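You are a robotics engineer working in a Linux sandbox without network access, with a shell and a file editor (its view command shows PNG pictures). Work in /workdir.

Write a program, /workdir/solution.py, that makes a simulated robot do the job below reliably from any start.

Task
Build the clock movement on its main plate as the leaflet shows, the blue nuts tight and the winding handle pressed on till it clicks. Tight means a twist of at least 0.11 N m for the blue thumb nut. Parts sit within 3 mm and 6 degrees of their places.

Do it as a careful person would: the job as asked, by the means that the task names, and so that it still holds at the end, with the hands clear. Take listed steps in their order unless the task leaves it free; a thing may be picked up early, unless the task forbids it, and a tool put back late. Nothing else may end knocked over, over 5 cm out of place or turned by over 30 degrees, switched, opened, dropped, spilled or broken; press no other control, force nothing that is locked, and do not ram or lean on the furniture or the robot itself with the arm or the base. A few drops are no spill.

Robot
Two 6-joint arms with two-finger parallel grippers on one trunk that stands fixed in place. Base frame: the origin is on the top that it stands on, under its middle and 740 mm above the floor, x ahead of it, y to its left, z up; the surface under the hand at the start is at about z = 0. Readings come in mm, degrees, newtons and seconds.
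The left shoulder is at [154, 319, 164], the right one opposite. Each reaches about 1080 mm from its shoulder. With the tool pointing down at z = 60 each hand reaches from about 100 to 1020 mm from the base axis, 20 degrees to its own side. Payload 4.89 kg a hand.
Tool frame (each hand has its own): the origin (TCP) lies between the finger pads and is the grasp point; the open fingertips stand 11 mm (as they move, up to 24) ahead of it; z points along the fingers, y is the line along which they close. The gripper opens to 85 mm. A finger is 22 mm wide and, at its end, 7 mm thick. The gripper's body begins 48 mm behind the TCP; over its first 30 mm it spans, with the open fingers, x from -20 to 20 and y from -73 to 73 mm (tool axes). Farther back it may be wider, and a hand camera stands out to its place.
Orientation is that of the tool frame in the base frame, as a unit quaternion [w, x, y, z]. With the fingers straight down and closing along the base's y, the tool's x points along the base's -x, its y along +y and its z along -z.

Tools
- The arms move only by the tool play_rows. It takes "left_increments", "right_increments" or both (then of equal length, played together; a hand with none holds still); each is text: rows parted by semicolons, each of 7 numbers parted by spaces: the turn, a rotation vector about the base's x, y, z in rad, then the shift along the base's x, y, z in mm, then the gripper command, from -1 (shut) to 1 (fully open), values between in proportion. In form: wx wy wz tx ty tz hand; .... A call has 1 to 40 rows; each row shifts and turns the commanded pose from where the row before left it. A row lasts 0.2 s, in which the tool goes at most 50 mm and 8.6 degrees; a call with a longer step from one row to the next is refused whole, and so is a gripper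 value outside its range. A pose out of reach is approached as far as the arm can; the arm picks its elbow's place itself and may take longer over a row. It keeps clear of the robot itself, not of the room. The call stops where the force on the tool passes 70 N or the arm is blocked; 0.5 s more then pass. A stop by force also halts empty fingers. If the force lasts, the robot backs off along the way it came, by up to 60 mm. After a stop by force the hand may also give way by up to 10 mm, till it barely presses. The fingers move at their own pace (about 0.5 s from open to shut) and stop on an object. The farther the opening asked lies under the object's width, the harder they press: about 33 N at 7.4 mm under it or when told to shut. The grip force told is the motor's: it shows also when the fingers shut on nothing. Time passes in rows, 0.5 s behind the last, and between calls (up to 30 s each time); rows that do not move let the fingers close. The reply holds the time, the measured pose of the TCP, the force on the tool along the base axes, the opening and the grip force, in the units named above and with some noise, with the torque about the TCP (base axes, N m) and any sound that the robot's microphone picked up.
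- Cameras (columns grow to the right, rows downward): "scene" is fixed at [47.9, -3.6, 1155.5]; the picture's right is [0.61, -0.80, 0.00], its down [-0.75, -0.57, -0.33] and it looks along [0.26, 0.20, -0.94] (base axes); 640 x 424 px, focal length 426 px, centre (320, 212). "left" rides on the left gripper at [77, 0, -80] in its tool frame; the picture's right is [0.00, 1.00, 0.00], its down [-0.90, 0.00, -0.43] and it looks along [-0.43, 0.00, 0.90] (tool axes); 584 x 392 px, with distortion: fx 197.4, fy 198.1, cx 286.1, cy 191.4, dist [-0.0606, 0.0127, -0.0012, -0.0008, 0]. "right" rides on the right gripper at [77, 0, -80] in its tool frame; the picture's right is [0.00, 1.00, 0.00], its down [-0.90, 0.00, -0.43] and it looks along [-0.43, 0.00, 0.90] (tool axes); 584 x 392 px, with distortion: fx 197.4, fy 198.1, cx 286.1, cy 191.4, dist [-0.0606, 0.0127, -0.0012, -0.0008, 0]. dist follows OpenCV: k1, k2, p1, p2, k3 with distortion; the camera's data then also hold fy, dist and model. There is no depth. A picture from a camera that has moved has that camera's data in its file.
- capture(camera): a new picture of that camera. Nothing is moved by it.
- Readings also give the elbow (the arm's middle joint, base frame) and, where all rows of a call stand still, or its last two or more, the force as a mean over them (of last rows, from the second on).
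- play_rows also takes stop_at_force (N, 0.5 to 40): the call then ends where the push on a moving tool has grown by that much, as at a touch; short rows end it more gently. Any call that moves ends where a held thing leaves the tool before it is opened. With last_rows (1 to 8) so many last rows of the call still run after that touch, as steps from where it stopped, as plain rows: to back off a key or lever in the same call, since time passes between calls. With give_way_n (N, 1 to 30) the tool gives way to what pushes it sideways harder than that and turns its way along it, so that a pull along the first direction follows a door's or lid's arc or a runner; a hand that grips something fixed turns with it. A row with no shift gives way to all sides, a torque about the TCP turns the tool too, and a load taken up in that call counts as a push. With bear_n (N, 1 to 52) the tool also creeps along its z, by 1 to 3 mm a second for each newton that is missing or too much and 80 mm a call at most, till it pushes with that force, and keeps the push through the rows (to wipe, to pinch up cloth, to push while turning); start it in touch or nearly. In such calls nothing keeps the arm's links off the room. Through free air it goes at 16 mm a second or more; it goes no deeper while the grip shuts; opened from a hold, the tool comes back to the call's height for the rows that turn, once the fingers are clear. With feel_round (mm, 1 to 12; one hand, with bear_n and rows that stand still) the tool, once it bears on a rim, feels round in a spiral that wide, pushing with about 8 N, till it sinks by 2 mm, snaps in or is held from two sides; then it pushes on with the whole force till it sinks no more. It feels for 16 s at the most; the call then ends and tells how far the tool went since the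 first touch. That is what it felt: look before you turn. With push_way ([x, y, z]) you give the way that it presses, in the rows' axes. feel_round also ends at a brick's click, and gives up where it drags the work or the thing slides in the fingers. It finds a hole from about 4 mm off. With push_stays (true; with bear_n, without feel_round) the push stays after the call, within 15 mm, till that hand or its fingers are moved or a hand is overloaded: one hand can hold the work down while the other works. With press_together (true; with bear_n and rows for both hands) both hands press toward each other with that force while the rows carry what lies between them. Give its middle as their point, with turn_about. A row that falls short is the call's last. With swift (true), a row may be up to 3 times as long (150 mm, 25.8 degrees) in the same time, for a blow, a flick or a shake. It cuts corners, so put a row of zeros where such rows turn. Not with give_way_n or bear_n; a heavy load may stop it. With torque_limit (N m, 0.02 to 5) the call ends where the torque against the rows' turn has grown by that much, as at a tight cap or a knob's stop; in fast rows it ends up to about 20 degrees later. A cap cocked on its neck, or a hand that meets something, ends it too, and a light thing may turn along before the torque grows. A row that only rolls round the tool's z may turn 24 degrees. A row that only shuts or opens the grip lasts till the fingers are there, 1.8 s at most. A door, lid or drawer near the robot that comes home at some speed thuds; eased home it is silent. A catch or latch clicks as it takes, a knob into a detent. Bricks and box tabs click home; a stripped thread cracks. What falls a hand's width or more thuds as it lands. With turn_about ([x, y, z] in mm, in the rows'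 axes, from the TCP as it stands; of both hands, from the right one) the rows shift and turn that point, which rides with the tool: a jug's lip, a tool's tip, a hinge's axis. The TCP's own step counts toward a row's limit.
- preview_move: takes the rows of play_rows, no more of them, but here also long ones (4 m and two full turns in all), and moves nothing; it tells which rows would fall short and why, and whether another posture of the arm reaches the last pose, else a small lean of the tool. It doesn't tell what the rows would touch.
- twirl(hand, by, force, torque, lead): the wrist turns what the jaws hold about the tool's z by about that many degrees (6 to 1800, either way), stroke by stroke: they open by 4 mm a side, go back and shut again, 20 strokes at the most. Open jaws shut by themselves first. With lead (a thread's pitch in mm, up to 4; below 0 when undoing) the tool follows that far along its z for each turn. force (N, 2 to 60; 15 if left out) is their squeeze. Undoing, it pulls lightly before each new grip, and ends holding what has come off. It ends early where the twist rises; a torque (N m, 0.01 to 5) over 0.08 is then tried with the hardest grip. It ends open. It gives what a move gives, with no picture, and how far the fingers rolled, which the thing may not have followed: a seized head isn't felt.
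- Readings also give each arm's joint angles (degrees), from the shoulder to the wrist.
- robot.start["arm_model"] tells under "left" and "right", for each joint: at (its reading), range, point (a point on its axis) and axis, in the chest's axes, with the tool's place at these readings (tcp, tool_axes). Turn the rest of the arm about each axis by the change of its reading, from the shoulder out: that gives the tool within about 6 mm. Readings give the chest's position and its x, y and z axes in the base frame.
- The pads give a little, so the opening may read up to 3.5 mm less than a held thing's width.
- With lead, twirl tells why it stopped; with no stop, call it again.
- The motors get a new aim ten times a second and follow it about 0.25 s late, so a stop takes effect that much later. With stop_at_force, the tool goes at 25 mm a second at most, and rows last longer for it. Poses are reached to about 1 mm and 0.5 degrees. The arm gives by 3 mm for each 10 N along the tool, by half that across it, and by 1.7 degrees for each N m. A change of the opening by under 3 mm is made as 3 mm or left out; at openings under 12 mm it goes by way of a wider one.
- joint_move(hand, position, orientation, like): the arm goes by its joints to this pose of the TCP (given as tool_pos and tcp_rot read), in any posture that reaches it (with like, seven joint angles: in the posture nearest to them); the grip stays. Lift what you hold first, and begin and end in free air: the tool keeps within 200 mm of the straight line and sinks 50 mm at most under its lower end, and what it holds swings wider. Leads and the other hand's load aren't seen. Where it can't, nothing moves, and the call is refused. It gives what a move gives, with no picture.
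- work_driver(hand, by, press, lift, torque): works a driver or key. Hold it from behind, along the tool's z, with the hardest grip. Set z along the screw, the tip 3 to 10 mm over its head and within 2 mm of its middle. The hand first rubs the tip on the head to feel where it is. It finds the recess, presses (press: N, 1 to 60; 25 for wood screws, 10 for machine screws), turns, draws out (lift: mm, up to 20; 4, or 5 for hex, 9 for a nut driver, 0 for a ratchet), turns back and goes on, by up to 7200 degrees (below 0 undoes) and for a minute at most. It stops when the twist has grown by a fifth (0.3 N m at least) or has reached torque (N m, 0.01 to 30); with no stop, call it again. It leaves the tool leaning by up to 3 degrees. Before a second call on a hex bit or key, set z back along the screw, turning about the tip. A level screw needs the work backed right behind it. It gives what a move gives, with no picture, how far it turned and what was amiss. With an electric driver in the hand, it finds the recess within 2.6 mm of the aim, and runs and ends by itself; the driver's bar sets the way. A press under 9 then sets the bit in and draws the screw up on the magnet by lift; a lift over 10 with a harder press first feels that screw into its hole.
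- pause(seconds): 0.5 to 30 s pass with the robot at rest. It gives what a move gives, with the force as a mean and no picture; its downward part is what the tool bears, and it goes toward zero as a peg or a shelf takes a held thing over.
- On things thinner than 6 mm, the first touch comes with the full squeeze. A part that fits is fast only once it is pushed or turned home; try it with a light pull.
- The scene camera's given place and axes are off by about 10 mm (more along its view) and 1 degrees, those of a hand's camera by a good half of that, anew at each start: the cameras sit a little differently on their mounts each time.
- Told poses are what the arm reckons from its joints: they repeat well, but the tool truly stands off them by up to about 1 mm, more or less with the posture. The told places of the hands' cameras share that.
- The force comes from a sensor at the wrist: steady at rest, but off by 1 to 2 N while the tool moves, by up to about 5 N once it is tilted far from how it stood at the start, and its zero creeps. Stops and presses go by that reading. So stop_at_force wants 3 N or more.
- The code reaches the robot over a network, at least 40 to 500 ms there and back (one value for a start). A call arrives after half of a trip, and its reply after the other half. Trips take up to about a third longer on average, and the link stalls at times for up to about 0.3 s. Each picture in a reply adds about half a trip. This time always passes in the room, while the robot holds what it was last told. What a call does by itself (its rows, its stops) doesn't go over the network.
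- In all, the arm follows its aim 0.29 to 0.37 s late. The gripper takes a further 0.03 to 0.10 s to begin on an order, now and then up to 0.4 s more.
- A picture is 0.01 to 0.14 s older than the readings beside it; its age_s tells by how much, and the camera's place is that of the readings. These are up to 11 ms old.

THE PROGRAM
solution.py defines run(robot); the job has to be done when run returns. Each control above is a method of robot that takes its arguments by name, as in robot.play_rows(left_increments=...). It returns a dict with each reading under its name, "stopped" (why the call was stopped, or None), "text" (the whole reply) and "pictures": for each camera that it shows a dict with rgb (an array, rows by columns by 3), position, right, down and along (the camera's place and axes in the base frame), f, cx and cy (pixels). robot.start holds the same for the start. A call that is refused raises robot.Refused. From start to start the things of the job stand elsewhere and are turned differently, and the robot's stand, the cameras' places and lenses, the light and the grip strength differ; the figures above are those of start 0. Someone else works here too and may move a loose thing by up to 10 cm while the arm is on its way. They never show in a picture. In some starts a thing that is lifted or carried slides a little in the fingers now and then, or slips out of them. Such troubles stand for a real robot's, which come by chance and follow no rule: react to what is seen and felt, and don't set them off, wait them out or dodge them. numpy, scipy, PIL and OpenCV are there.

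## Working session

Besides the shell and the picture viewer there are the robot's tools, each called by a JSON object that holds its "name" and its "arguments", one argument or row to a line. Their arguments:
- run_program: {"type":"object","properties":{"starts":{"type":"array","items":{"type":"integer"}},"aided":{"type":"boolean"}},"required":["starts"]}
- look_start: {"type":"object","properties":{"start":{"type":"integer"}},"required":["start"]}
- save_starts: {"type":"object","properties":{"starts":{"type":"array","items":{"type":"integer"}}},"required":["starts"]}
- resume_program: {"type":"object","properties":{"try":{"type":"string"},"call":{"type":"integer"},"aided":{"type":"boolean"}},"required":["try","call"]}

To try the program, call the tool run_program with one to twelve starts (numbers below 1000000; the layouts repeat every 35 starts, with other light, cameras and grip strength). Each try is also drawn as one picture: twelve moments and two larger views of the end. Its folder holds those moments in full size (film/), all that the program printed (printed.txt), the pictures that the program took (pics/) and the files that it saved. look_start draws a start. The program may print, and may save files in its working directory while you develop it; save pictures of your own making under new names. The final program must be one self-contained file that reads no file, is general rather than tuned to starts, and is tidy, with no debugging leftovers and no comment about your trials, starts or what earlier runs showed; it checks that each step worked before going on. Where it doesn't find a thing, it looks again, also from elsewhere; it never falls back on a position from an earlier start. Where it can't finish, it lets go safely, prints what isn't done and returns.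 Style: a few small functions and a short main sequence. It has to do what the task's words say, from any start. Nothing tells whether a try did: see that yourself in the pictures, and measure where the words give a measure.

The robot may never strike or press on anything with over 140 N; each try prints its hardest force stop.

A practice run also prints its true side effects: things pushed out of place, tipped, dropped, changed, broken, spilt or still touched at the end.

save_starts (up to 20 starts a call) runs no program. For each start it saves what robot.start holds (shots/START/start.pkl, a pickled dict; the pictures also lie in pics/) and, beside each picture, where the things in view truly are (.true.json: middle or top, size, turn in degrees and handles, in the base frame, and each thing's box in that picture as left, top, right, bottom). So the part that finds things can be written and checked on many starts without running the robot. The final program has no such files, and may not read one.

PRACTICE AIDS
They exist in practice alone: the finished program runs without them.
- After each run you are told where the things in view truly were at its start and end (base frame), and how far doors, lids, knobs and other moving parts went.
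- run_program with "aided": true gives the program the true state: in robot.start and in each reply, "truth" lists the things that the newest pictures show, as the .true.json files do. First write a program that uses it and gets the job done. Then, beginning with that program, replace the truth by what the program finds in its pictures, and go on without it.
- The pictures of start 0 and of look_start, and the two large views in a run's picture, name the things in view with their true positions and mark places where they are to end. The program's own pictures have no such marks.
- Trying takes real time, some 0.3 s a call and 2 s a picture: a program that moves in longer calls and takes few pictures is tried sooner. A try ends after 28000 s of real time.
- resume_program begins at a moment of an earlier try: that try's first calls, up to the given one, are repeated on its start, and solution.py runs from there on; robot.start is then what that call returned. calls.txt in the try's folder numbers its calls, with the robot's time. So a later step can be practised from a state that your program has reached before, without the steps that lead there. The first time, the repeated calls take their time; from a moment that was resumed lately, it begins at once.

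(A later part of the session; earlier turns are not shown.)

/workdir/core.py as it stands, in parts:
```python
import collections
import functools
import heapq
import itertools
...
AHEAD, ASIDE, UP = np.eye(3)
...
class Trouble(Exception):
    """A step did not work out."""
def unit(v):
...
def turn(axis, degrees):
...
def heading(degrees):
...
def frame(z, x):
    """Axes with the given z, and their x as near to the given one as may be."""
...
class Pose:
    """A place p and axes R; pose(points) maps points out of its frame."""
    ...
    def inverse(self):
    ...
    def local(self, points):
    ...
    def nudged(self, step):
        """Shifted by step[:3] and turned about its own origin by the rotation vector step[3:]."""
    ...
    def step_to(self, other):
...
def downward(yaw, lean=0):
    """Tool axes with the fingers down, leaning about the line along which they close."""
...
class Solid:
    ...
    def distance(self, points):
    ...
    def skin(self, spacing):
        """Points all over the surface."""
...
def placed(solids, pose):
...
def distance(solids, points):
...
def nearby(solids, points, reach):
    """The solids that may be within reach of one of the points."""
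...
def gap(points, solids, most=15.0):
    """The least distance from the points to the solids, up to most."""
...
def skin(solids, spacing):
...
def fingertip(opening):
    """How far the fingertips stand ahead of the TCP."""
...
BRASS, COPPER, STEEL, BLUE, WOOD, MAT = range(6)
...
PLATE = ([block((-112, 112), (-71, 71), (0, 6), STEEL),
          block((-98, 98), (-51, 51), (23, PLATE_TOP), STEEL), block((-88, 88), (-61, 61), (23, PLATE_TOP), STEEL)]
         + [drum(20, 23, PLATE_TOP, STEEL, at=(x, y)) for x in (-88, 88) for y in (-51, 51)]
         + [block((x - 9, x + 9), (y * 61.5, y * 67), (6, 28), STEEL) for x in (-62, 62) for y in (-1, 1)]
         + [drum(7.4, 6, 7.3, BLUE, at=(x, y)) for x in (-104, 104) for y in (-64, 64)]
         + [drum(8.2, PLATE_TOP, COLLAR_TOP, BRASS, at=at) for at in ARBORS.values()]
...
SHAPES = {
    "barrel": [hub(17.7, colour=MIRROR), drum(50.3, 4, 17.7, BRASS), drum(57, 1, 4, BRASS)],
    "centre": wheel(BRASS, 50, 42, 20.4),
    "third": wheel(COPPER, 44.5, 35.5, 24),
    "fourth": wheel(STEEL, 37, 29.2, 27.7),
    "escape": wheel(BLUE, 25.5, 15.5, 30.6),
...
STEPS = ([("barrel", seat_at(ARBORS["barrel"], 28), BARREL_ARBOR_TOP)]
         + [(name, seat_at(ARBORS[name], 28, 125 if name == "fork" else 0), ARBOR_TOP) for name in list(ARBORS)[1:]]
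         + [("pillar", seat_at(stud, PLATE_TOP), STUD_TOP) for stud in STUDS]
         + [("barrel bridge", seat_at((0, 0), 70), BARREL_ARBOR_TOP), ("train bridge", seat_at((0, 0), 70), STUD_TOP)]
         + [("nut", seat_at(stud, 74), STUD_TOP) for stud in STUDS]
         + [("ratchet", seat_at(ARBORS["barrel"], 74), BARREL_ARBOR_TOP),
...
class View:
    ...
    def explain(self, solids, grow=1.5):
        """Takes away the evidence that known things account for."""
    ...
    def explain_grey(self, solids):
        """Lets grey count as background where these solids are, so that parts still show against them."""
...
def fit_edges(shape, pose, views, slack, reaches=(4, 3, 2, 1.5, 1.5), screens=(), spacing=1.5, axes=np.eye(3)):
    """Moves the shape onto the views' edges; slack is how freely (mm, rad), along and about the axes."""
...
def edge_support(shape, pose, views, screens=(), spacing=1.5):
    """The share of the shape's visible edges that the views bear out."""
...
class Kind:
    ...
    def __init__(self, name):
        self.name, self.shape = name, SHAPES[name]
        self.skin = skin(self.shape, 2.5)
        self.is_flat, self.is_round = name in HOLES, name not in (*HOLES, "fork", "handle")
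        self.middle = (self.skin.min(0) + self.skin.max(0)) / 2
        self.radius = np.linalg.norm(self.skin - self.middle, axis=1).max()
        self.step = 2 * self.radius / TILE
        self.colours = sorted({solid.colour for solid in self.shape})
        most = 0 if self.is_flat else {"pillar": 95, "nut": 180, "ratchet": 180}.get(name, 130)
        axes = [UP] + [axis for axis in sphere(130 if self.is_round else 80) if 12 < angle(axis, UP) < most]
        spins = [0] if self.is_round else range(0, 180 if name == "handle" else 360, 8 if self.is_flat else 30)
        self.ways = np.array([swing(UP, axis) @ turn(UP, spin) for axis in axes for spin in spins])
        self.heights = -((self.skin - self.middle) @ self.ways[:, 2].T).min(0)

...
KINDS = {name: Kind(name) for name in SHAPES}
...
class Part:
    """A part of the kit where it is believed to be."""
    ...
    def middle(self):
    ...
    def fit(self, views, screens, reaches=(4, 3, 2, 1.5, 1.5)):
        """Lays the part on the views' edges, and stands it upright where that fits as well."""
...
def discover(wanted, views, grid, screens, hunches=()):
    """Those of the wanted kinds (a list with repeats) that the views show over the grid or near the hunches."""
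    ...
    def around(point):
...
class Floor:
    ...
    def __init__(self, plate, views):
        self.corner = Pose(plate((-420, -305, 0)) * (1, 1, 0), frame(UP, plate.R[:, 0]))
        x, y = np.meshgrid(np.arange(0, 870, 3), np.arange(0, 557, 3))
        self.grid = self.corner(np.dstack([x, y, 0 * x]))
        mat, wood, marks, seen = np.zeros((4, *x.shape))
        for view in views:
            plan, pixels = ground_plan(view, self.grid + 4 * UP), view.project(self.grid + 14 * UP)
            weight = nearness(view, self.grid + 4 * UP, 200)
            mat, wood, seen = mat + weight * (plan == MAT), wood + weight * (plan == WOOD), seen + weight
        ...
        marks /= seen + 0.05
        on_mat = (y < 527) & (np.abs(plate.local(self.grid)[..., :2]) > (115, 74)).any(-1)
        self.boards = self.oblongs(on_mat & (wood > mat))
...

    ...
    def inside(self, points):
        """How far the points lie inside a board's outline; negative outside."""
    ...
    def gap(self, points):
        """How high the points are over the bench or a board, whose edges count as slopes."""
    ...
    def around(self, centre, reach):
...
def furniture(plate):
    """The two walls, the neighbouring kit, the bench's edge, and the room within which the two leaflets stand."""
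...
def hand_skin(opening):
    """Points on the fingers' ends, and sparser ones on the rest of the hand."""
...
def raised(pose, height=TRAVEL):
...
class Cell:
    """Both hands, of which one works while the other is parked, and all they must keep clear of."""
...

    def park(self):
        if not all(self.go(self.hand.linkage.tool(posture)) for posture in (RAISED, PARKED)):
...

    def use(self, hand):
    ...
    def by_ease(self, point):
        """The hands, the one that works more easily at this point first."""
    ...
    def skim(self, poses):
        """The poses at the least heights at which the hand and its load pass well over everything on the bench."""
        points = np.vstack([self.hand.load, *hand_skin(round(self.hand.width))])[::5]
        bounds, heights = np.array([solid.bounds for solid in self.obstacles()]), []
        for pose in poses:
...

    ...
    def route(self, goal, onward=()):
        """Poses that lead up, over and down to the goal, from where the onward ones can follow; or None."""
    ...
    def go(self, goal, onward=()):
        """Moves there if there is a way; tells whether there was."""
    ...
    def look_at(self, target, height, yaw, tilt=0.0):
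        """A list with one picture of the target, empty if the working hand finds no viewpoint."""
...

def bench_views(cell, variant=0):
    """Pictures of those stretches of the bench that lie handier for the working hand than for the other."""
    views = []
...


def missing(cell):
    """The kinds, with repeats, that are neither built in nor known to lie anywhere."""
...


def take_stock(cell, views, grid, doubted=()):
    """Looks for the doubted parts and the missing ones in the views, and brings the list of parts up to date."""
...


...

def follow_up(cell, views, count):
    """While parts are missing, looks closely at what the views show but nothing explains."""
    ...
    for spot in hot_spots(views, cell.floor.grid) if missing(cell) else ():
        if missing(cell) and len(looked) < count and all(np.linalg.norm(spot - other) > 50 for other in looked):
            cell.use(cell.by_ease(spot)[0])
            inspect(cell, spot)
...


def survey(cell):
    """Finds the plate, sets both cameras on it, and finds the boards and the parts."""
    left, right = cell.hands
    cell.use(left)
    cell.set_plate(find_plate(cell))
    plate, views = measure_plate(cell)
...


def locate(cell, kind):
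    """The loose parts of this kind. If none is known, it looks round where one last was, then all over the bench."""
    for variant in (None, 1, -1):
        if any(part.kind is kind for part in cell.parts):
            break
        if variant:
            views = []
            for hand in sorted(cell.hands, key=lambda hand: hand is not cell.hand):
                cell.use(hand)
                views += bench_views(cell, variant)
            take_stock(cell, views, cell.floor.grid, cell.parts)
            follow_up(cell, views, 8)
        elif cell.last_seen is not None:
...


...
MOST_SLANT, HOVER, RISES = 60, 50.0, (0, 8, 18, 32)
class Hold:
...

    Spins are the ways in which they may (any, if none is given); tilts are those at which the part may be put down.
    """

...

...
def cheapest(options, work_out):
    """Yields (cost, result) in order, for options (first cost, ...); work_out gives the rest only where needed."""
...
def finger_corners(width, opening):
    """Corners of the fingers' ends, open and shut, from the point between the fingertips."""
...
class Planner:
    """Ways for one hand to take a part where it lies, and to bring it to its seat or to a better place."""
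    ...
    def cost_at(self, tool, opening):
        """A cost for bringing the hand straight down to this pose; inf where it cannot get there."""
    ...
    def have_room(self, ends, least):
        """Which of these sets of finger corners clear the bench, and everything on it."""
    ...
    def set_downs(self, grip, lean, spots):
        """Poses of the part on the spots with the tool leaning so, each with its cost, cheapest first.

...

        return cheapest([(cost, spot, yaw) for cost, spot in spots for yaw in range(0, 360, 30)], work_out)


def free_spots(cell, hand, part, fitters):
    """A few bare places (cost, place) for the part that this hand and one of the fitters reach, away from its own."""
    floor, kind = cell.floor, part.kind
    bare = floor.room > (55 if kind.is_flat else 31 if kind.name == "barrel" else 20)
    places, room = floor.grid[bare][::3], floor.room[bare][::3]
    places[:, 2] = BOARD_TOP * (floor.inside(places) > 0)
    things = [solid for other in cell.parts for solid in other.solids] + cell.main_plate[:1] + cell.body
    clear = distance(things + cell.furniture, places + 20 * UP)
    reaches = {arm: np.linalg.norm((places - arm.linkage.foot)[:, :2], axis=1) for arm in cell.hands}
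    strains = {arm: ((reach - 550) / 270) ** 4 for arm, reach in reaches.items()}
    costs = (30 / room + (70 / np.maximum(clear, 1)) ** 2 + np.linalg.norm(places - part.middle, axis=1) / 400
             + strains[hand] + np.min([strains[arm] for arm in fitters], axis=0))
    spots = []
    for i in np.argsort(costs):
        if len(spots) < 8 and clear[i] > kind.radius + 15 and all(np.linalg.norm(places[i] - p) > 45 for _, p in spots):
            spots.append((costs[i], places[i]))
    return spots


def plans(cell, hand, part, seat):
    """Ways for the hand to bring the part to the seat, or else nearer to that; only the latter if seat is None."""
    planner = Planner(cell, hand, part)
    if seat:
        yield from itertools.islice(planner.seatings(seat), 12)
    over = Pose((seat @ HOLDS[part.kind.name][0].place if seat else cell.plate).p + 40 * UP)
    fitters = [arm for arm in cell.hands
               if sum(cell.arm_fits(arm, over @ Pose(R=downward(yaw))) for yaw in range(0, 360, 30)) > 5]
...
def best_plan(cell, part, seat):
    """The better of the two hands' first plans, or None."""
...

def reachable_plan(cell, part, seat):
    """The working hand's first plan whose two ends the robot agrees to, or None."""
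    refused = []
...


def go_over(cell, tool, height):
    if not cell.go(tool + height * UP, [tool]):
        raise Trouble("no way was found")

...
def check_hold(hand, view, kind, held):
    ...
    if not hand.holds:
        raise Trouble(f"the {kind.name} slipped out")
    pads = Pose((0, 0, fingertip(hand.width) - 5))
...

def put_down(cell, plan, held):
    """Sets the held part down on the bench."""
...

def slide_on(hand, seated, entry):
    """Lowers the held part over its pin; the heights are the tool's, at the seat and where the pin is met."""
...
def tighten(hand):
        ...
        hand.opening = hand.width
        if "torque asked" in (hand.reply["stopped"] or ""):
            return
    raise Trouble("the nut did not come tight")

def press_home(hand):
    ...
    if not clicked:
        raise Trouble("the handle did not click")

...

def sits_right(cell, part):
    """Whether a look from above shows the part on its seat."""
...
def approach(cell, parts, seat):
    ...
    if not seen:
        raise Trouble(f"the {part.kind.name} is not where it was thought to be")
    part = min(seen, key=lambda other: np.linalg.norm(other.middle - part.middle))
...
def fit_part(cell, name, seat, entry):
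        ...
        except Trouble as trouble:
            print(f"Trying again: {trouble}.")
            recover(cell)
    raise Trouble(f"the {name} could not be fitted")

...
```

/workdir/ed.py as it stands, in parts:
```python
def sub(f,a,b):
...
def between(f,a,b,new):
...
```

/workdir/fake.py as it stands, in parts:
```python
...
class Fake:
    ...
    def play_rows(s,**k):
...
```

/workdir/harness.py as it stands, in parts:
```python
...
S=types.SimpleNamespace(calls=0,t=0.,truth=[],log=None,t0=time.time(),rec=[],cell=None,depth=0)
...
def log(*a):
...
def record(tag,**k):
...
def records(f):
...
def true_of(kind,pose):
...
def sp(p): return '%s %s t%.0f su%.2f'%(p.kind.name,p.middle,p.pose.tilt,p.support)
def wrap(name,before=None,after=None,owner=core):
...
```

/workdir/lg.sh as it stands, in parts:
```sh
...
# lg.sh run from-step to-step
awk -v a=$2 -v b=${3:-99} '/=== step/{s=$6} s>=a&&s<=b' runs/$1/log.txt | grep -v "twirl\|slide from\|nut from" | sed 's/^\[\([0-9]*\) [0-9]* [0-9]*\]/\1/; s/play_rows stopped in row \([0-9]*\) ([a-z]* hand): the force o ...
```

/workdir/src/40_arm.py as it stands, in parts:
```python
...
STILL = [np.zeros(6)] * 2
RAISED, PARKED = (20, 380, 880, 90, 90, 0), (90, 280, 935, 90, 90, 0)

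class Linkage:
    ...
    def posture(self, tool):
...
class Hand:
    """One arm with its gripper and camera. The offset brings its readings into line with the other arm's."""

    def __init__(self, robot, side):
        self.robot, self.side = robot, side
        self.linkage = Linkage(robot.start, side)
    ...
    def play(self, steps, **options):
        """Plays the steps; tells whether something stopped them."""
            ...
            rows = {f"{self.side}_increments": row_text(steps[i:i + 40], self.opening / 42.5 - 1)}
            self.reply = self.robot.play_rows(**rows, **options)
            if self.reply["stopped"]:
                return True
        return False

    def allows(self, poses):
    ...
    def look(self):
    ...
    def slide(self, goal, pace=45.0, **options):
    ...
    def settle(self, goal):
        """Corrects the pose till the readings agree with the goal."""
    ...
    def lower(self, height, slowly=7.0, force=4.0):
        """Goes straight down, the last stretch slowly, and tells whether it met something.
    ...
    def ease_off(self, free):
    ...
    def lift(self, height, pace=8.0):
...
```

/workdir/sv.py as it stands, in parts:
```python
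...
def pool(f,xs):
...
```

```bash
cd /workdir && cat > src/70_build.py <<'E'
# ---------------------------------------------------------------- handling the parts

NUT_TORQUE, NUT_LEAD, MOST_PRESS = 0.16, 1.5, 48.0


def reachable_plan(cell, part, seat):
    """The working hand's first plan whose two ends the robot agrees to, or None."""
    refused = []
    for plan in itertools.islice(plans(cell, cell.hand, part, seat), 60):
        for tool in (part.pose @ plan.grip.tool, plan.goal @ plan.grip.tool):
            if any(np.abs(tool.step_to(other)).max() < 0.01 for other in refused):
                break
            if not cell.route(tool):
                refused.append(tool)
                cell.failures.append((cell.hand, tool))
                break
        else:
            return plan
        if len(refused) > 12:
            break
    return None


def approach(cell, parts, seat):
    """Picks a part and a hand, and looks closely; returns the part as it is seen, and a plan or None."""
    parts = sorted(parts, key=lambda part: (not part.is_upright, np.linalg.norm(part.middle - cell.hand.pose.p)))
    plan = next(filter(None, (best_plan(cell, part, seat) for part in parts)), None)
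    part = plan.part if plan else parts[0]
    cell.use(plan.hand if plan else cell.by_ease(part.middle)[0])
    cell.last_seen = part.middle
    seen = [other for other in inspect(cell, part.middle)
            if other.kind is part.kind and np.linalg.norm(other.middle - part.middle) < 25]
    if not seen:
        raise Trouble(f"the {part.kind.name} is not where it was thought to be")
    part = min(seen, key=lambda other: np.linalg.norm(other.middle - part.middle))
    return part, reachable_plan(cell, part, seat)


def go_over(cell, tool, height):
    if not cell.go(tool + height * UP, [tool]):
        cell.failures.append((cell.hand, tool))
        raise Trouble("no way was found")


def take(cell, part, grip):
    """Grips the part, after a last look at it from right above."""
    hand, name = cell.hand, part.kind.name
    hand.opening = grip.opening
    go_over(cell, part.pose @ grip.tool, HOVER)
    view = hand.look()
    seen = Part(part.kind, part.pose).fit(part.views + [view], part.screens, (2, 1.5))
    if edge_support(part.kind.shape, seen.pose, [view], part.screens) < 0.45 * seen.support:
        raise Trouble(f"the {name} is no longer where it was")
    part.pose += seen.middle - part.middle
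    goal = part.pose @ grip.tool
    hand.settle(goal + 18 * UP)
    hand.lower(goal.p[2])
    x, _, z, _, lean, _ = Pose().step_to(goal.inverse() @ hand.pose)
    if hand.pose.p[2] - goal.p[2] < 3:
        hand.grip(0)
    if not hand.holds or abs(hand.width - grip.width) > grip.doubt:
        cell.failures.append((hand, goal))
        hand.grip(grip.opening)
        raise Trouble(f"the grip on the {name} missed")
    cell.parts.remove(part)
    hand.load = Part(part.kind, (grip.tool @ Pose().nudged(np.array([x, 0, z, 0, lean, 0]))).inverse())


def check_load(hand, view):
    """Notes how the view shows the load in the fingers, where it may have slid or turned; tells if it shows well."""
    kind, pads = hand.load.kind, Pose((0, 0, fingertip(hand.width) - 5))
    if not hand.holds:
        raise Trouble(f"the {kind.name} slipped out")
    shape, tool = placed(hand.load.solids, pads.inverse()), hand.pose @ pads
    slack, fits = (1, 0.5, 0.03, 1e-4, 1e-4, 1e-4 if kind.is_round else 0.01), []
    for drop, lean in (*itertools.product(np.arange(0, 14, 1.5), [0]), *itertools.product((0, 5), range(-24, 25, 8))):
        pose = fit_edges(shape, tool @ Pose((0, 0, drop), turn(ASIDE, lean)), [view], slack, (3, 2, 1.5), axes=tool.R)
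        fits.append((edge_support(shape, pose, [view]) - 0.03 * bool(drop) - 0.08 * bool(lean), pose))
    support, pose = max(fits, key=lambda item: item[0])
    hand.load.pose = hand.pose.inverse() @ pose @ pads.inverse() @ hand.load.pose
    return support > 0.3


def let_go(hand, width, play):
    hand.grip(width + 5)
    hand.grip(width + play)
    hand.lift(30)


def put_down(cell, place):
    """Sets the load down on the bench in this pose."""
    hand, load = cell.hand, cell.hand.load
    go_over(cell, place @ load.pose.inverse(), 20)
    check_load(hand, hand.look())
    goal = place @ load.pose.inverse()
    hand.settle(goal + 10 * UP)
    hand.lower(goal.p[2] - 3, slowly=13, force=3.5)
    cell.parts.append(Part(load.kind, hand.pose @ load.pose))
    let_go(hand, hand.width, 12)


def set_aside(cell, plan):
    """Puts the load down on any free spot, or else where it came from."""
    hand = cell.hand
    grip = plan.grip._replace(tool=hand.load.pose.inverse())
    across, _, down = (plan.goal @ grip.tool).R[2]
    spots = free_spots(cell, hand, plan.part, cell.hands)
    places = Planner(cell, hand, plan.part).set_downs(grip, np.degrees(np.arctan2(across, -down)), spots)
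    for place in [place for _, place in itertools.islice(places, 3)] + [plan.part.pose]:
        if hand.holds:
            with contextlib.suppress(Trouble):
                put_down(cell, place)


def as_seen(cell, view, seat, screens):
    """The seat's pose by where this view shows the plate."""
    screens = screens + [solid for part in cell.built for solid in part.solids]
    plate = fit_edges(PLATE, cell.plate, [view], (2, 2, 1, 1e-5, 1e-5, 0.003), (3, 2, 1.5, 1.5), screens, 2)
    return plate @ cell.plate.inverse() @ seat


def slide_on(hand, seated, entry):
    """Lowers the load over its pin; the heights are the tool's, at the seat and where the pin is met."""
    for _ in range(3):
        if hand.pose.p[2] < entry - 4 or not hand.lower(max(entry - 5, seated - 2), slowly=9):
            hand.lower(seated - 2, force=6)
        if hand.holds and hand.pose.p[2] > seated + 2.5:
            free = hand.push
            hand.play(STILL + STILL[:1], bear_n=8, feel_round=5)
            hand.ease_off(free)
        if not hand.holds:
            raise Trouble(f"the {hand.load.kind.name} slipped out")
        if hand.pose.p[2] < seated + 2.5:
            return
    raise Trouble(f"the {hand.load.kind.name} would not go on its pin")


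def put_on(cell, seat, entry):
    """Brings the load over its pin and lowers it as far as it goes."""
    hand, load, rise = cell.hand, cell.hand.load, entry - seat.p[2]
    go_over(cell, seat @ load.pose.inverse(), rise + 12)
    view = hand.look()
    if not check_load(hand, view) or (hand.pose @ load.pose).tilt > 5:
        raise Trouble(f"the {load.kind.name} has turned in the fingers")
    goal = as_seen(cell, view, seat, placed(load.solids, hand.pose)) @ load.pose.inverse()
    hand.settle(goal + (rise + 4) * UP)
    if load.kind.name == "nut":
        hand.lower(goal.p[2], slowly=15)
    else:
        slide_on(hand, goal.p[2], goal.p[2] + rise)


def tighten(hand):
    for _ in range(6):
        hand.reply = hand.robot.twirl(hand=hand.side, by=900, force=15, torque=NUT_TORQUE, lead=NUT_LEAD)
        hand.opening = hand.width
        if "torque asked" in (hand.reply["stopped"] or ""):
            return
    raise Trouble("the nut did not come tight")


def press_home(hand):
    free, clicked = hand.push, False
    for _ in range(30):
        hand.play([np.r_[0, 0, -1.5, 0, 0, 0], *STILL])
        clicked = "snap" in str(hand.reply.get("heard"))
        if clicked or hand.push - free > MOST_PRESS:
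            break
    hand.ease_off(free)
    if not clicked:
        raise Trouble("the handle did not click")


FASTENINGS = {"nut": tighten, "handle": press_home}


def sits_right(cell, kind, seat):
    """Whether a look from above shows the part on its seat, rather than higher on its pin or turned."""
    view, screens = cell.hand.look(), [solid for part in cell.built for solid in part.solids]
    seat = as_seen(cell, view, seat, placed(kind.shape, seat))
    right = [seat + height * UP for height in range(-2, 3)]
    wrong = [seat + height * UP for height in (*range(4, 12), *range(12, 45, 2))]
    wrong += [seat @ Pose(R=turn(UP, yaw)) for yaw in range(-35, 36, 7) if yaw and kind.name == "fork"]
    best, other = (max(edge_support(kind.shape, pose, [view], screens) for pose in poses) for poses in (right, wrong))
    return best > max(0.33, (0.87 if kind.name == "pillar" else 0.97) * other)


def carry_out(cell, plan, entry):
    """Takes the part, and puts it down or builds it in as planned."""
    hand, kind = cell.hand, plan.part.kind
    take(cell, plan.part, plan.grip)
    try:
        if kind.name not in FASTENINGS or np.linalg.norm((plan.part.pose.p - plan.goal.p)[:2]) > 2.5:
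            hand.lift(24)
            if not plan.is_seat:
                return put_down(cell, plan.goal)
            put_on(cell, plan.goal, entry)
        if kind.name in FASTENINGS:
            FASTENINGS[kind.name](hand)
    except Trouble:
        cell.last_seen = hand.pose.p
        if hand.holds:
            set_aside(cell, plan)
        raise
    cell.last_seen = plan.goal(kind.middle)
    let_go(hand, plan.grip.width, 6)
    if not sits_right(cell, kind, plan.goal):
        raise Trouble(f"the {kind.name} does not show on its seat")
    cell.built.append(Part(kind, plan.goal))


def shove(cell, part):
    """Pushes the part a little way with the shut fingers."""
    hand = cell.hand
    hand.grip(0)
    for _, (start, end) in itertools.islice(Planner(cell, hand, part).shoves(), 8):
        if cell.go(start + HOVER * UP, [start, end]):
            hand.settle(start + 18 * UP)
            cell.failures.append((hand, start))
            if not hand.lower(start.p[2]):
                hand.slide(end, 3, stop_at_force=8)
                part.pose += hand.pose.p - start.p
            hand.slide(hand.pose + (4 * unit(start.p - end.p) + 4 * UP))
            return hand.lift(40)


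def make_room(cell, part):
    """Moves a neighbour of the part away, or else the part itself."""
    neighbours = [other for other in cell.parts if other is not part and distance(other.solids, part.middle) < 50]
    plan = approach(cell, neighbours, None)[1] if any(best_plan(cell, other, None) for other in neighbours) else None
    if plan:
        carry_out(cell, plan, None)
    else:
        shove(cell, part)


def free_hand(hand):
    """Opens and raises the hand. What it still holds is first lowered onto whatever is under it."""
    if hand.holds:
        hand.lower(0)
    hand.grip(max(hand.opening, hand.width + 8))
    hand.slide(raised(hand.pose), 15)


def recover(cell, kind, seat):
    """Frees the hand; if a part has gone missing, looks on the seat's pin and round where it last was."""
    free_hand(cell.hand)
    if kind in missing(cell) and np.linalg.norm((cell.last_seen - seat(kind.middle))[:2]) < 40:
        inspect(cell, seat(kind.middle), hunches=[Part(kind, seat + height * UP) for height in range(0, 40, 6)])
    if missing(cell):
        inspect(cell, cell.last_seen * (1, 1, 0), 140, (-135, -45, 45, 135))


def fit_part(cell, name, seat, entry):
    """Brings a part of this kind to its seat, standing it up or making room round it first where that is needed."""
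    kind, seat, count, mishaps = KINDS[name], cell.plate @ seat, len(cell.built), 0
    for _ in range(18):
        try:
            if mishaps:
                recover(cell, kind, seat)
            parts = locate(cell, kind)
            if not parts:
                break
            part, plan = approach(cell, parts, seat)
            if plan and (mishaps < 4 or plan.is_seat):
                carry_out(cell, plan, entry)
            else:
                make_room(cell, part)
            if len(cell.built) > count:
                return
            mishaps = 0
        except Trouble as trouble:
            print(f"Trying again: {trouble}.")
            mishaps += 1
    raise Trouble(f"the {name} could not be fitted")
E
cat > src/90_main.py <<'E'
def run(robot):
    cell = Cell(robot)
    try:
        survey(cell)
        for step in STEPS:
            fit_part(cell, *step)
    except Trouble as trouble:
        print(f"Stopped: {trouble}. Not fitted: {', '.join(name for name, *_ in STEPS[len(cell.built):])}.")
    with contextlib.suppress(Trouble):
        free_hand(cell.hand)
        cell.park()
E
cat > e1.py <<'E'
from ed import *
A='src/40_arm.py'; C='src/50_cell.py'; S='src/55_survey.py'; B='src/70_build.py'; P='src/60_plan.py'; R='src/37_search.py'
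sub('src/10_base.py','import collections\n','import collections\nimport contextlib\n')
sub(A,'''            self.reply = self.robot.play_rows(**rows, **options)
''','''            try:
                self.reply = self.robot.play_rows(**rows, **options)
            except self.robot.Refused as refusal:
                raise Trouble(f"a move was refused: {refusal}") from refusal
''')
sub(A,'''"""One arm with its gripper and camera. The offset brings its readings into line with the other arm's."""''','''"""One arm with its gripper and camera.

    The offset brings its readings into line with the other arm's; the load is the part last taken, in the tool's frame.
    """''')
sub(A,'RAISED, PARKED = (20, 380, 880, 90, 90, 0), (90, 280, 935, 90, 90, 0)','READY, RAISED, PARKED = (0, 400, 620, 90, 90, 0), (20, 380, 880, 90, 90, 0), (90, 280, 935, 90, 90, 0)')
sub(C,'''        points = np.vstack([self.hand.load, *hand_skin(round(self.hand.width))])[::5]''','''        load = self.hand.load
        points = np.vstack([load.pose(load.kind.skin), *hand_skin(round(self.hand.width))])[::5]''')
sub(C,'''    def park(self):''','''    def spread(self):
        """Brings each arm to its own side, first the one that stands farther in."""
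        for self.hand in sorted(self.hands, key=lambda hand: -hand.linkage.posture(hand.pose)[0]):
            self.go(self.hand.linkage.tool(READY))
        self.hand = self.hands[1]

    def park(self):''')
between(S,'def bench_views','def missing','''def bench_views(cell, columns=(-330, -200, -70, 70, 240), rows=(-170, 10, 180)):
    """Pictures of those stretches of the bench that lie handier for the working hand than for the other."""
    views = []
    for row, y in enumerate(rows):
        for column, x in enumerate(columns[::1 if row % 2 else -1]):
            target = cell.plate((x, y, 0))
            if cell.by_ease(target)[0] is cell.hand:
                views += cell.look_at(target, 140, (0, 90, 170, -90)[(column + 2 * row) % 4])
    return views


''')
between(S,'def take_stock','def follow_up','''def take_stock(cell, views, grid, hunches=()):
    """Looks for the missing parts in the views, and for the hunches anew; brings the list of parts up to date."""
    cell.parts = [Part(part.kind, part.pose) for part in cell.parts if part not in hunches]
    loose, built = ([solid for part in parts for solid in part.solids] for parts in (cell.parts, cell.built))
    grey = [solid for solid in cell.main_plate if solid.colour == STEEL]
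    coloured = [solid for solid in cell.main_plate if solid.colour != STEEL]
    for view in views:
        view.explain_grey(grey + cell.furniture[-2:])
        view.explain(coloured + view.own_hand + cell.furniture[:-2] + cell.body, 2.5)
        view.explain(loose + built)
    found = discover(missing(cell), views, grid, cell.main_plate[1:3] + built + cell.body + cell.furniture[-1:], hunches)
    cell.parts += found
    return found


def inspect(cell, place, height=65, yaws=(-110, 0, 110), hunches=()):
    """Takes a close look round the place; returns the parts found there afresh."""
    views = [view for yaw in yaws for view in cell.look_at(place, height, yaw)]
    hunches = [*hunches, *(part for part in cell.parts if np.linalg.norm((part.middle - place)[:2]) < 45)]
    return take_stock(cell, views, cell.floor.around(place, 150), hunches) if len(views) > 1 else []


''')
sub(S,'''        if missing(cell) and len(looked) < count and all(np.linalg.norm(spot - other) > 50 for other in looked):
''','''        is_new = distance(cell.furniture, spot) > 0 and all(np.linalg.norm(spot - other) > 50 for other in looked)
        if missing(cell) and len(looked) < count and is_new:
''')
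sub(S,'''    left, right = cell.hands
    cell.use(left)''','''    left, right = cell.hands
    cell.spread()
    cell.use(left)''')
between(S,'def locate',None,'''def locate(cell, kind):
    """The loose parts of this kind. While none is known, it searches the whole bench from new places."""
    for shift in (0, 50):
        if all(part.kind is not kind for part in cell.parts):
            views = []
            for hand in sorted(cell.hands, key=lambda hand: hand is not cell.hand):
                cell.use(hand)
                views += bench_views(cell, range(shift - 370, 600, 150), range(shift - 250, 300, 160))
            take_stock(cell, views, cell.floor.grid, cell.parts)
            follow_up(cell, views, 8)
    return [part for part in cell.parts if part.kind is kind]
''')
sub(R,'np.arange(0, 870, 3), np.arange(0, 557, 3))','np.arange(0, 1045, 3), np.arange(0, 735, 3))')
sub(R,'on_mat = (y < 527) & ','on_mat = (x < 870) & (y < 527) & ')
sub(R,'''{"pillar": 95, "nut": 180, "ratchet": 180}.get(name, 130)''','''95 if name == "pillar" else 180''')
sub(P,'''        return cheapest([(cost, spot, yaw) for cost, spot in spots for yaw in range(0, 360, 30)], work_out)
''','''        return cheapest([(cost, spot, yaw) for cost, spot in spots for yaw in range(0, 360, 30)], work_out)

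    def shoves(self):
        """Strokes (start, end) of the shut fingers that push the part to where it has more room, cheapest first."""
        def work_out(way, length, aside, height, spin):
            axes, stroke = downward(way + spin), Pose((*self.part.middle[:2], height), turn(UP, way))
            deep, wide = (14, 7) if spin % 180 == 0 else (12, 11)
            x, y, z = stroke.local(points).T
            if not ((np.abs(y - aside) < wide - 1) & (z > 1.5)).any():
                return np.inf, None
            back = x[(np.abs(y - aside) < wide + 2 + 7 * (z > 4) * (wide == 7)) & (z > -1)].min() - deep - 3
            tips = stroke([(back + ahead, aside, 0) for ahead in range(0, length + 6, 5)])
            start, end = (Pose(tip + fingertip(0) * UP, axes) for tip in tips[[0, -1]])
            is_free = self.have_room(tips[:, None] + finger_corners(0, 0) @ axes.T, 1).all()
            return (self.cost_at(start, 0) + self.cost_at(end, 0) if is_free else np.inf), (start, end)

        def depth(shift):
            return -min(floor.gap(points + shift).min(), gap(points + shift, things, 0))

        floor, points, options = self.cell.floor, self.part.pose(self.part.kind.skin[::3]), []
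        things = nearby(self.obstacles + self.cell.body + self.cell.furniture, points, 100) + self.cell.main_plate[:1]
        for way, length in itertools.product(range(0, 360, 10), (25, 50)):
            jam = max(depth(ahead * heading(way)) for ahead in range(0, length + 1, 5)) - depth(0)
            moved = points + length * heading(way)
            crowding = np.exp(-np.minimum(distance(things, moved), np.abs(floor.inside(moved))) / 15).mean()
            options += [(jam + 12 * crowding + abs(aside) / 6 + rise / 4, way, length, aside, self.part.bottom + rise, spin)
                        for aside in (0, -4, 4, -8, 8) for rise in (2, 4.5, 7, 10) for spin in range(0, 360, 90)]
        return cheapest(options, work_out)
''')
E
python3 e1.py && ./build.sh && cat > probes.py <<'E'
wrap('survey',after=lambda r,cell:log('survey',cell.plate.p,'off',cell.hands[1].offset,'missing',[k.name for k in missing(cell)],[sp(p) for p in cell.parts if not p.is_upright]))
wrap('take_stock',after=lambda r,cell,views,grid,doubted=():(log(' stock',len(views),[sp(p)+' '+true_of(p.kind,p.pose) for p in r][:4],'miss',[k.name for k in missing(cell)]),
     len(views)<6 and record('stock',views=views,found=[(p.kind,p.pose) for p in r],doubted=[(p.kind,p.pose) for p in doubted],parts=[(p.kind,p.pose) for p in cell.parts if p not in r],built=[(p.kind,p.pose) for p in cell.built],centre=grid.mean((0,1)))))
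def _plan(r,cell,part,seat):
    if not r: return log(' no plan')
    a,b=part.pose@r.grip.tool,r.goal@r.grip.tool
    log(' plan',r.hand.side,'seat' if r.is_seat else 'relay t%.0f %s'%(r.goal.tilt,r.goal.p),'c%.1f w%.1f/%.1f s%.0f/%.0f'%(r.cost,r.grip.width,r.grip.opening,180-a.tilt,180-b.tilt),'tip',r.grip.tool((0,0,fingertip(r.grip.width))))
wrap('reachable_plan',after=_plan)
wrap('take',after=lambda r,cell,part,grip:log(' took',sp(part),true_of(part.kind,part.pose),'w',cell.hand.width))
def _hold(r,hand,view):
    kind=hand.load.kind; f=hand.load.pose; d=S.held.step_to(f); log(' hold',f(kind.middle)-S.held(kind.middle),np.degrees(d[3:]),'w',hand.width,'su %.2f'%edge_support(kind.shape,hand.pose@f,[view]),true_of(kind,hand.pose@f)); record('hold',view=view,kind=kind,held=S.held,fitted=f,width=hand.width)
wrap('check_load',before=lambda hand,view:setattr(S,'held',hand.load.pose),after=_hold)
wrap('slide_on',before=lambda hand,seated,entry:log(' slide from',hand.pose.p),after=lambda r,hand,seated,entry:log(' slid to %.1f over seat'%(hand.pose.p[2]-seated),hand.pose.p))
wrap('put_down',after=lambda r,cell,place:log(' put down',sp(cell.parts[-1])))
wrap('shove',before=lambda cell,part:log('PRINT shove',sp(part)),after=lambda r,cell,part:log(' shoved',sp(part)))
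wrap('tighten',before=lambda hand:log(' nut from',hand.pose.p),after=lambda r,hand:log(' nut to',hand.pose.p)); core.FASTENINGS['nut']=core.tighten
_look=Hand.look
def _look2(self):
    S.view=_look(self); return S.view
Hand.look=_look2
_go=Cell.go
def _go2(self,goal,onward=()):
    r=_go(self,goal,onward)
    if self.hand.holds and r and S.top>168: log(' high carry %.0f'%S.top)
    return r
Cell.go=_go2
wrap('route',after=lambda r,*a,**k:setattr(S,'top',max(p.p[2] for p in r) if r else 0),owner=Cell)
wrap('sits_right',after=lambda r,cell,kind,seat:(log(' sits',r,'%.2f'%edge_support(kind.shape,seat,[S.view],[s for o in cell.built for s in o.solids]),true_of(kind,seat)),record('sits',view=S.view,kind=kind,pose=seat,built=[(p.kind,p.pose) for p in cell.built],plate=cell.plate)))
E
cat > t1.py <<'E'
import harness,glob,sys,types
from core import *
from sv import pool
def one(f):
    out=[]
    try:
      for r in harness.records(f):
        if r['tag']!='sits': continue
        v=r['view']; k=r['kind']; cell=types.SimpleNamespace(hand=types.SimpleNamespace(look=lambda:v),built=[Part(*x) for x in r['built']],plate=r['plate']); s=r['pose']
        out.append((k.name,[sits_right(cell,k,q) for q in (s,s+-4*UP,s+-7*UP,s@Pose(R=turn(UP,7)),s@Pose(R=turn(UP,-7)),s@Pose(R=turn(UP,3)),s@Pose(R=turn(UP,60)))]))
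    except pickle.UnpicklingError as e: pass
    return out
import pickle
R=[x for o in pool(one,glob.glob('runs/02[14]*/rec.pkl')) for x in o]
for name in SHAPES: a=np.array([x[1] for x in R if x[0]==name]); print(name,len(a),a.sum(0))
E
export OMP_NUM_THREADS=1 OPENBLAS_NUM_THREADS=1; time python3 t1.py
```

```text
barrel 10 [10  1  0 10 10 10 10]
centre 10 [10  4  0 10 10 10 10]
third 10 [10  3  0 10 10 10 10]
fourth 10 [10  1  0 10 10 10 10]
escape 10 [10  2  0 10 10 10 10]
fork 9 [8 2 1 1 0 8 2]
balance 8 [8 1 0 8 8 8 8]
pillar 29 [29 13  6 29 29 29 29]
nut 26 [26  0  0 26 26 26 26]
ratchet 5 [5 0 0 5 5 5 5]
handle 5 [5 0 0 4 4 5 2]
barrel bridge 7 [7 0 0 0 0 0 0]
train bridge 7 [7 0 0 0 0 2 0]
real	1m20.990s
user	2m35.038s
sys	0m0.378s
```

```bash
cd /workdir && cat dev.json && ls && wc -l src/*.py
```

```text
{"script":"s2.py"}
__pycache__
an.py
ba.py
ba2.py
build.sh
cl.py
clv.py
core.py
dbg.py
det.py
dev.json
dev.py
dv.py
e1.py
ed.py
fake.py
fitcol.py
fk.py
fl.py
fl2.py
geo.py
harness.py
kin.py
lg.sh
mont.py
mosaic.py
mount0R.npy
pd.py
pics
pl.py
plates0.pkl
probes.py
px.npy
rect.py
runs
s1.py
s2.py
shots
solution.py
src
start0
sv.py
t.py
t1.py
t2.py
tab.py
up.py
v
   90 src/10_base.py
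  130 src/20_solids.py
   72 src/30_kit.py
  258 src/35_vision.py
  315 src/37_search.py
  185 src/40_arm.py
  142 src/50_cell.py
  108 src/55_survey.py
  280 src/60_plan.py
  275 src/70_build.py
   11 src/90_main.py
 1866 total
```

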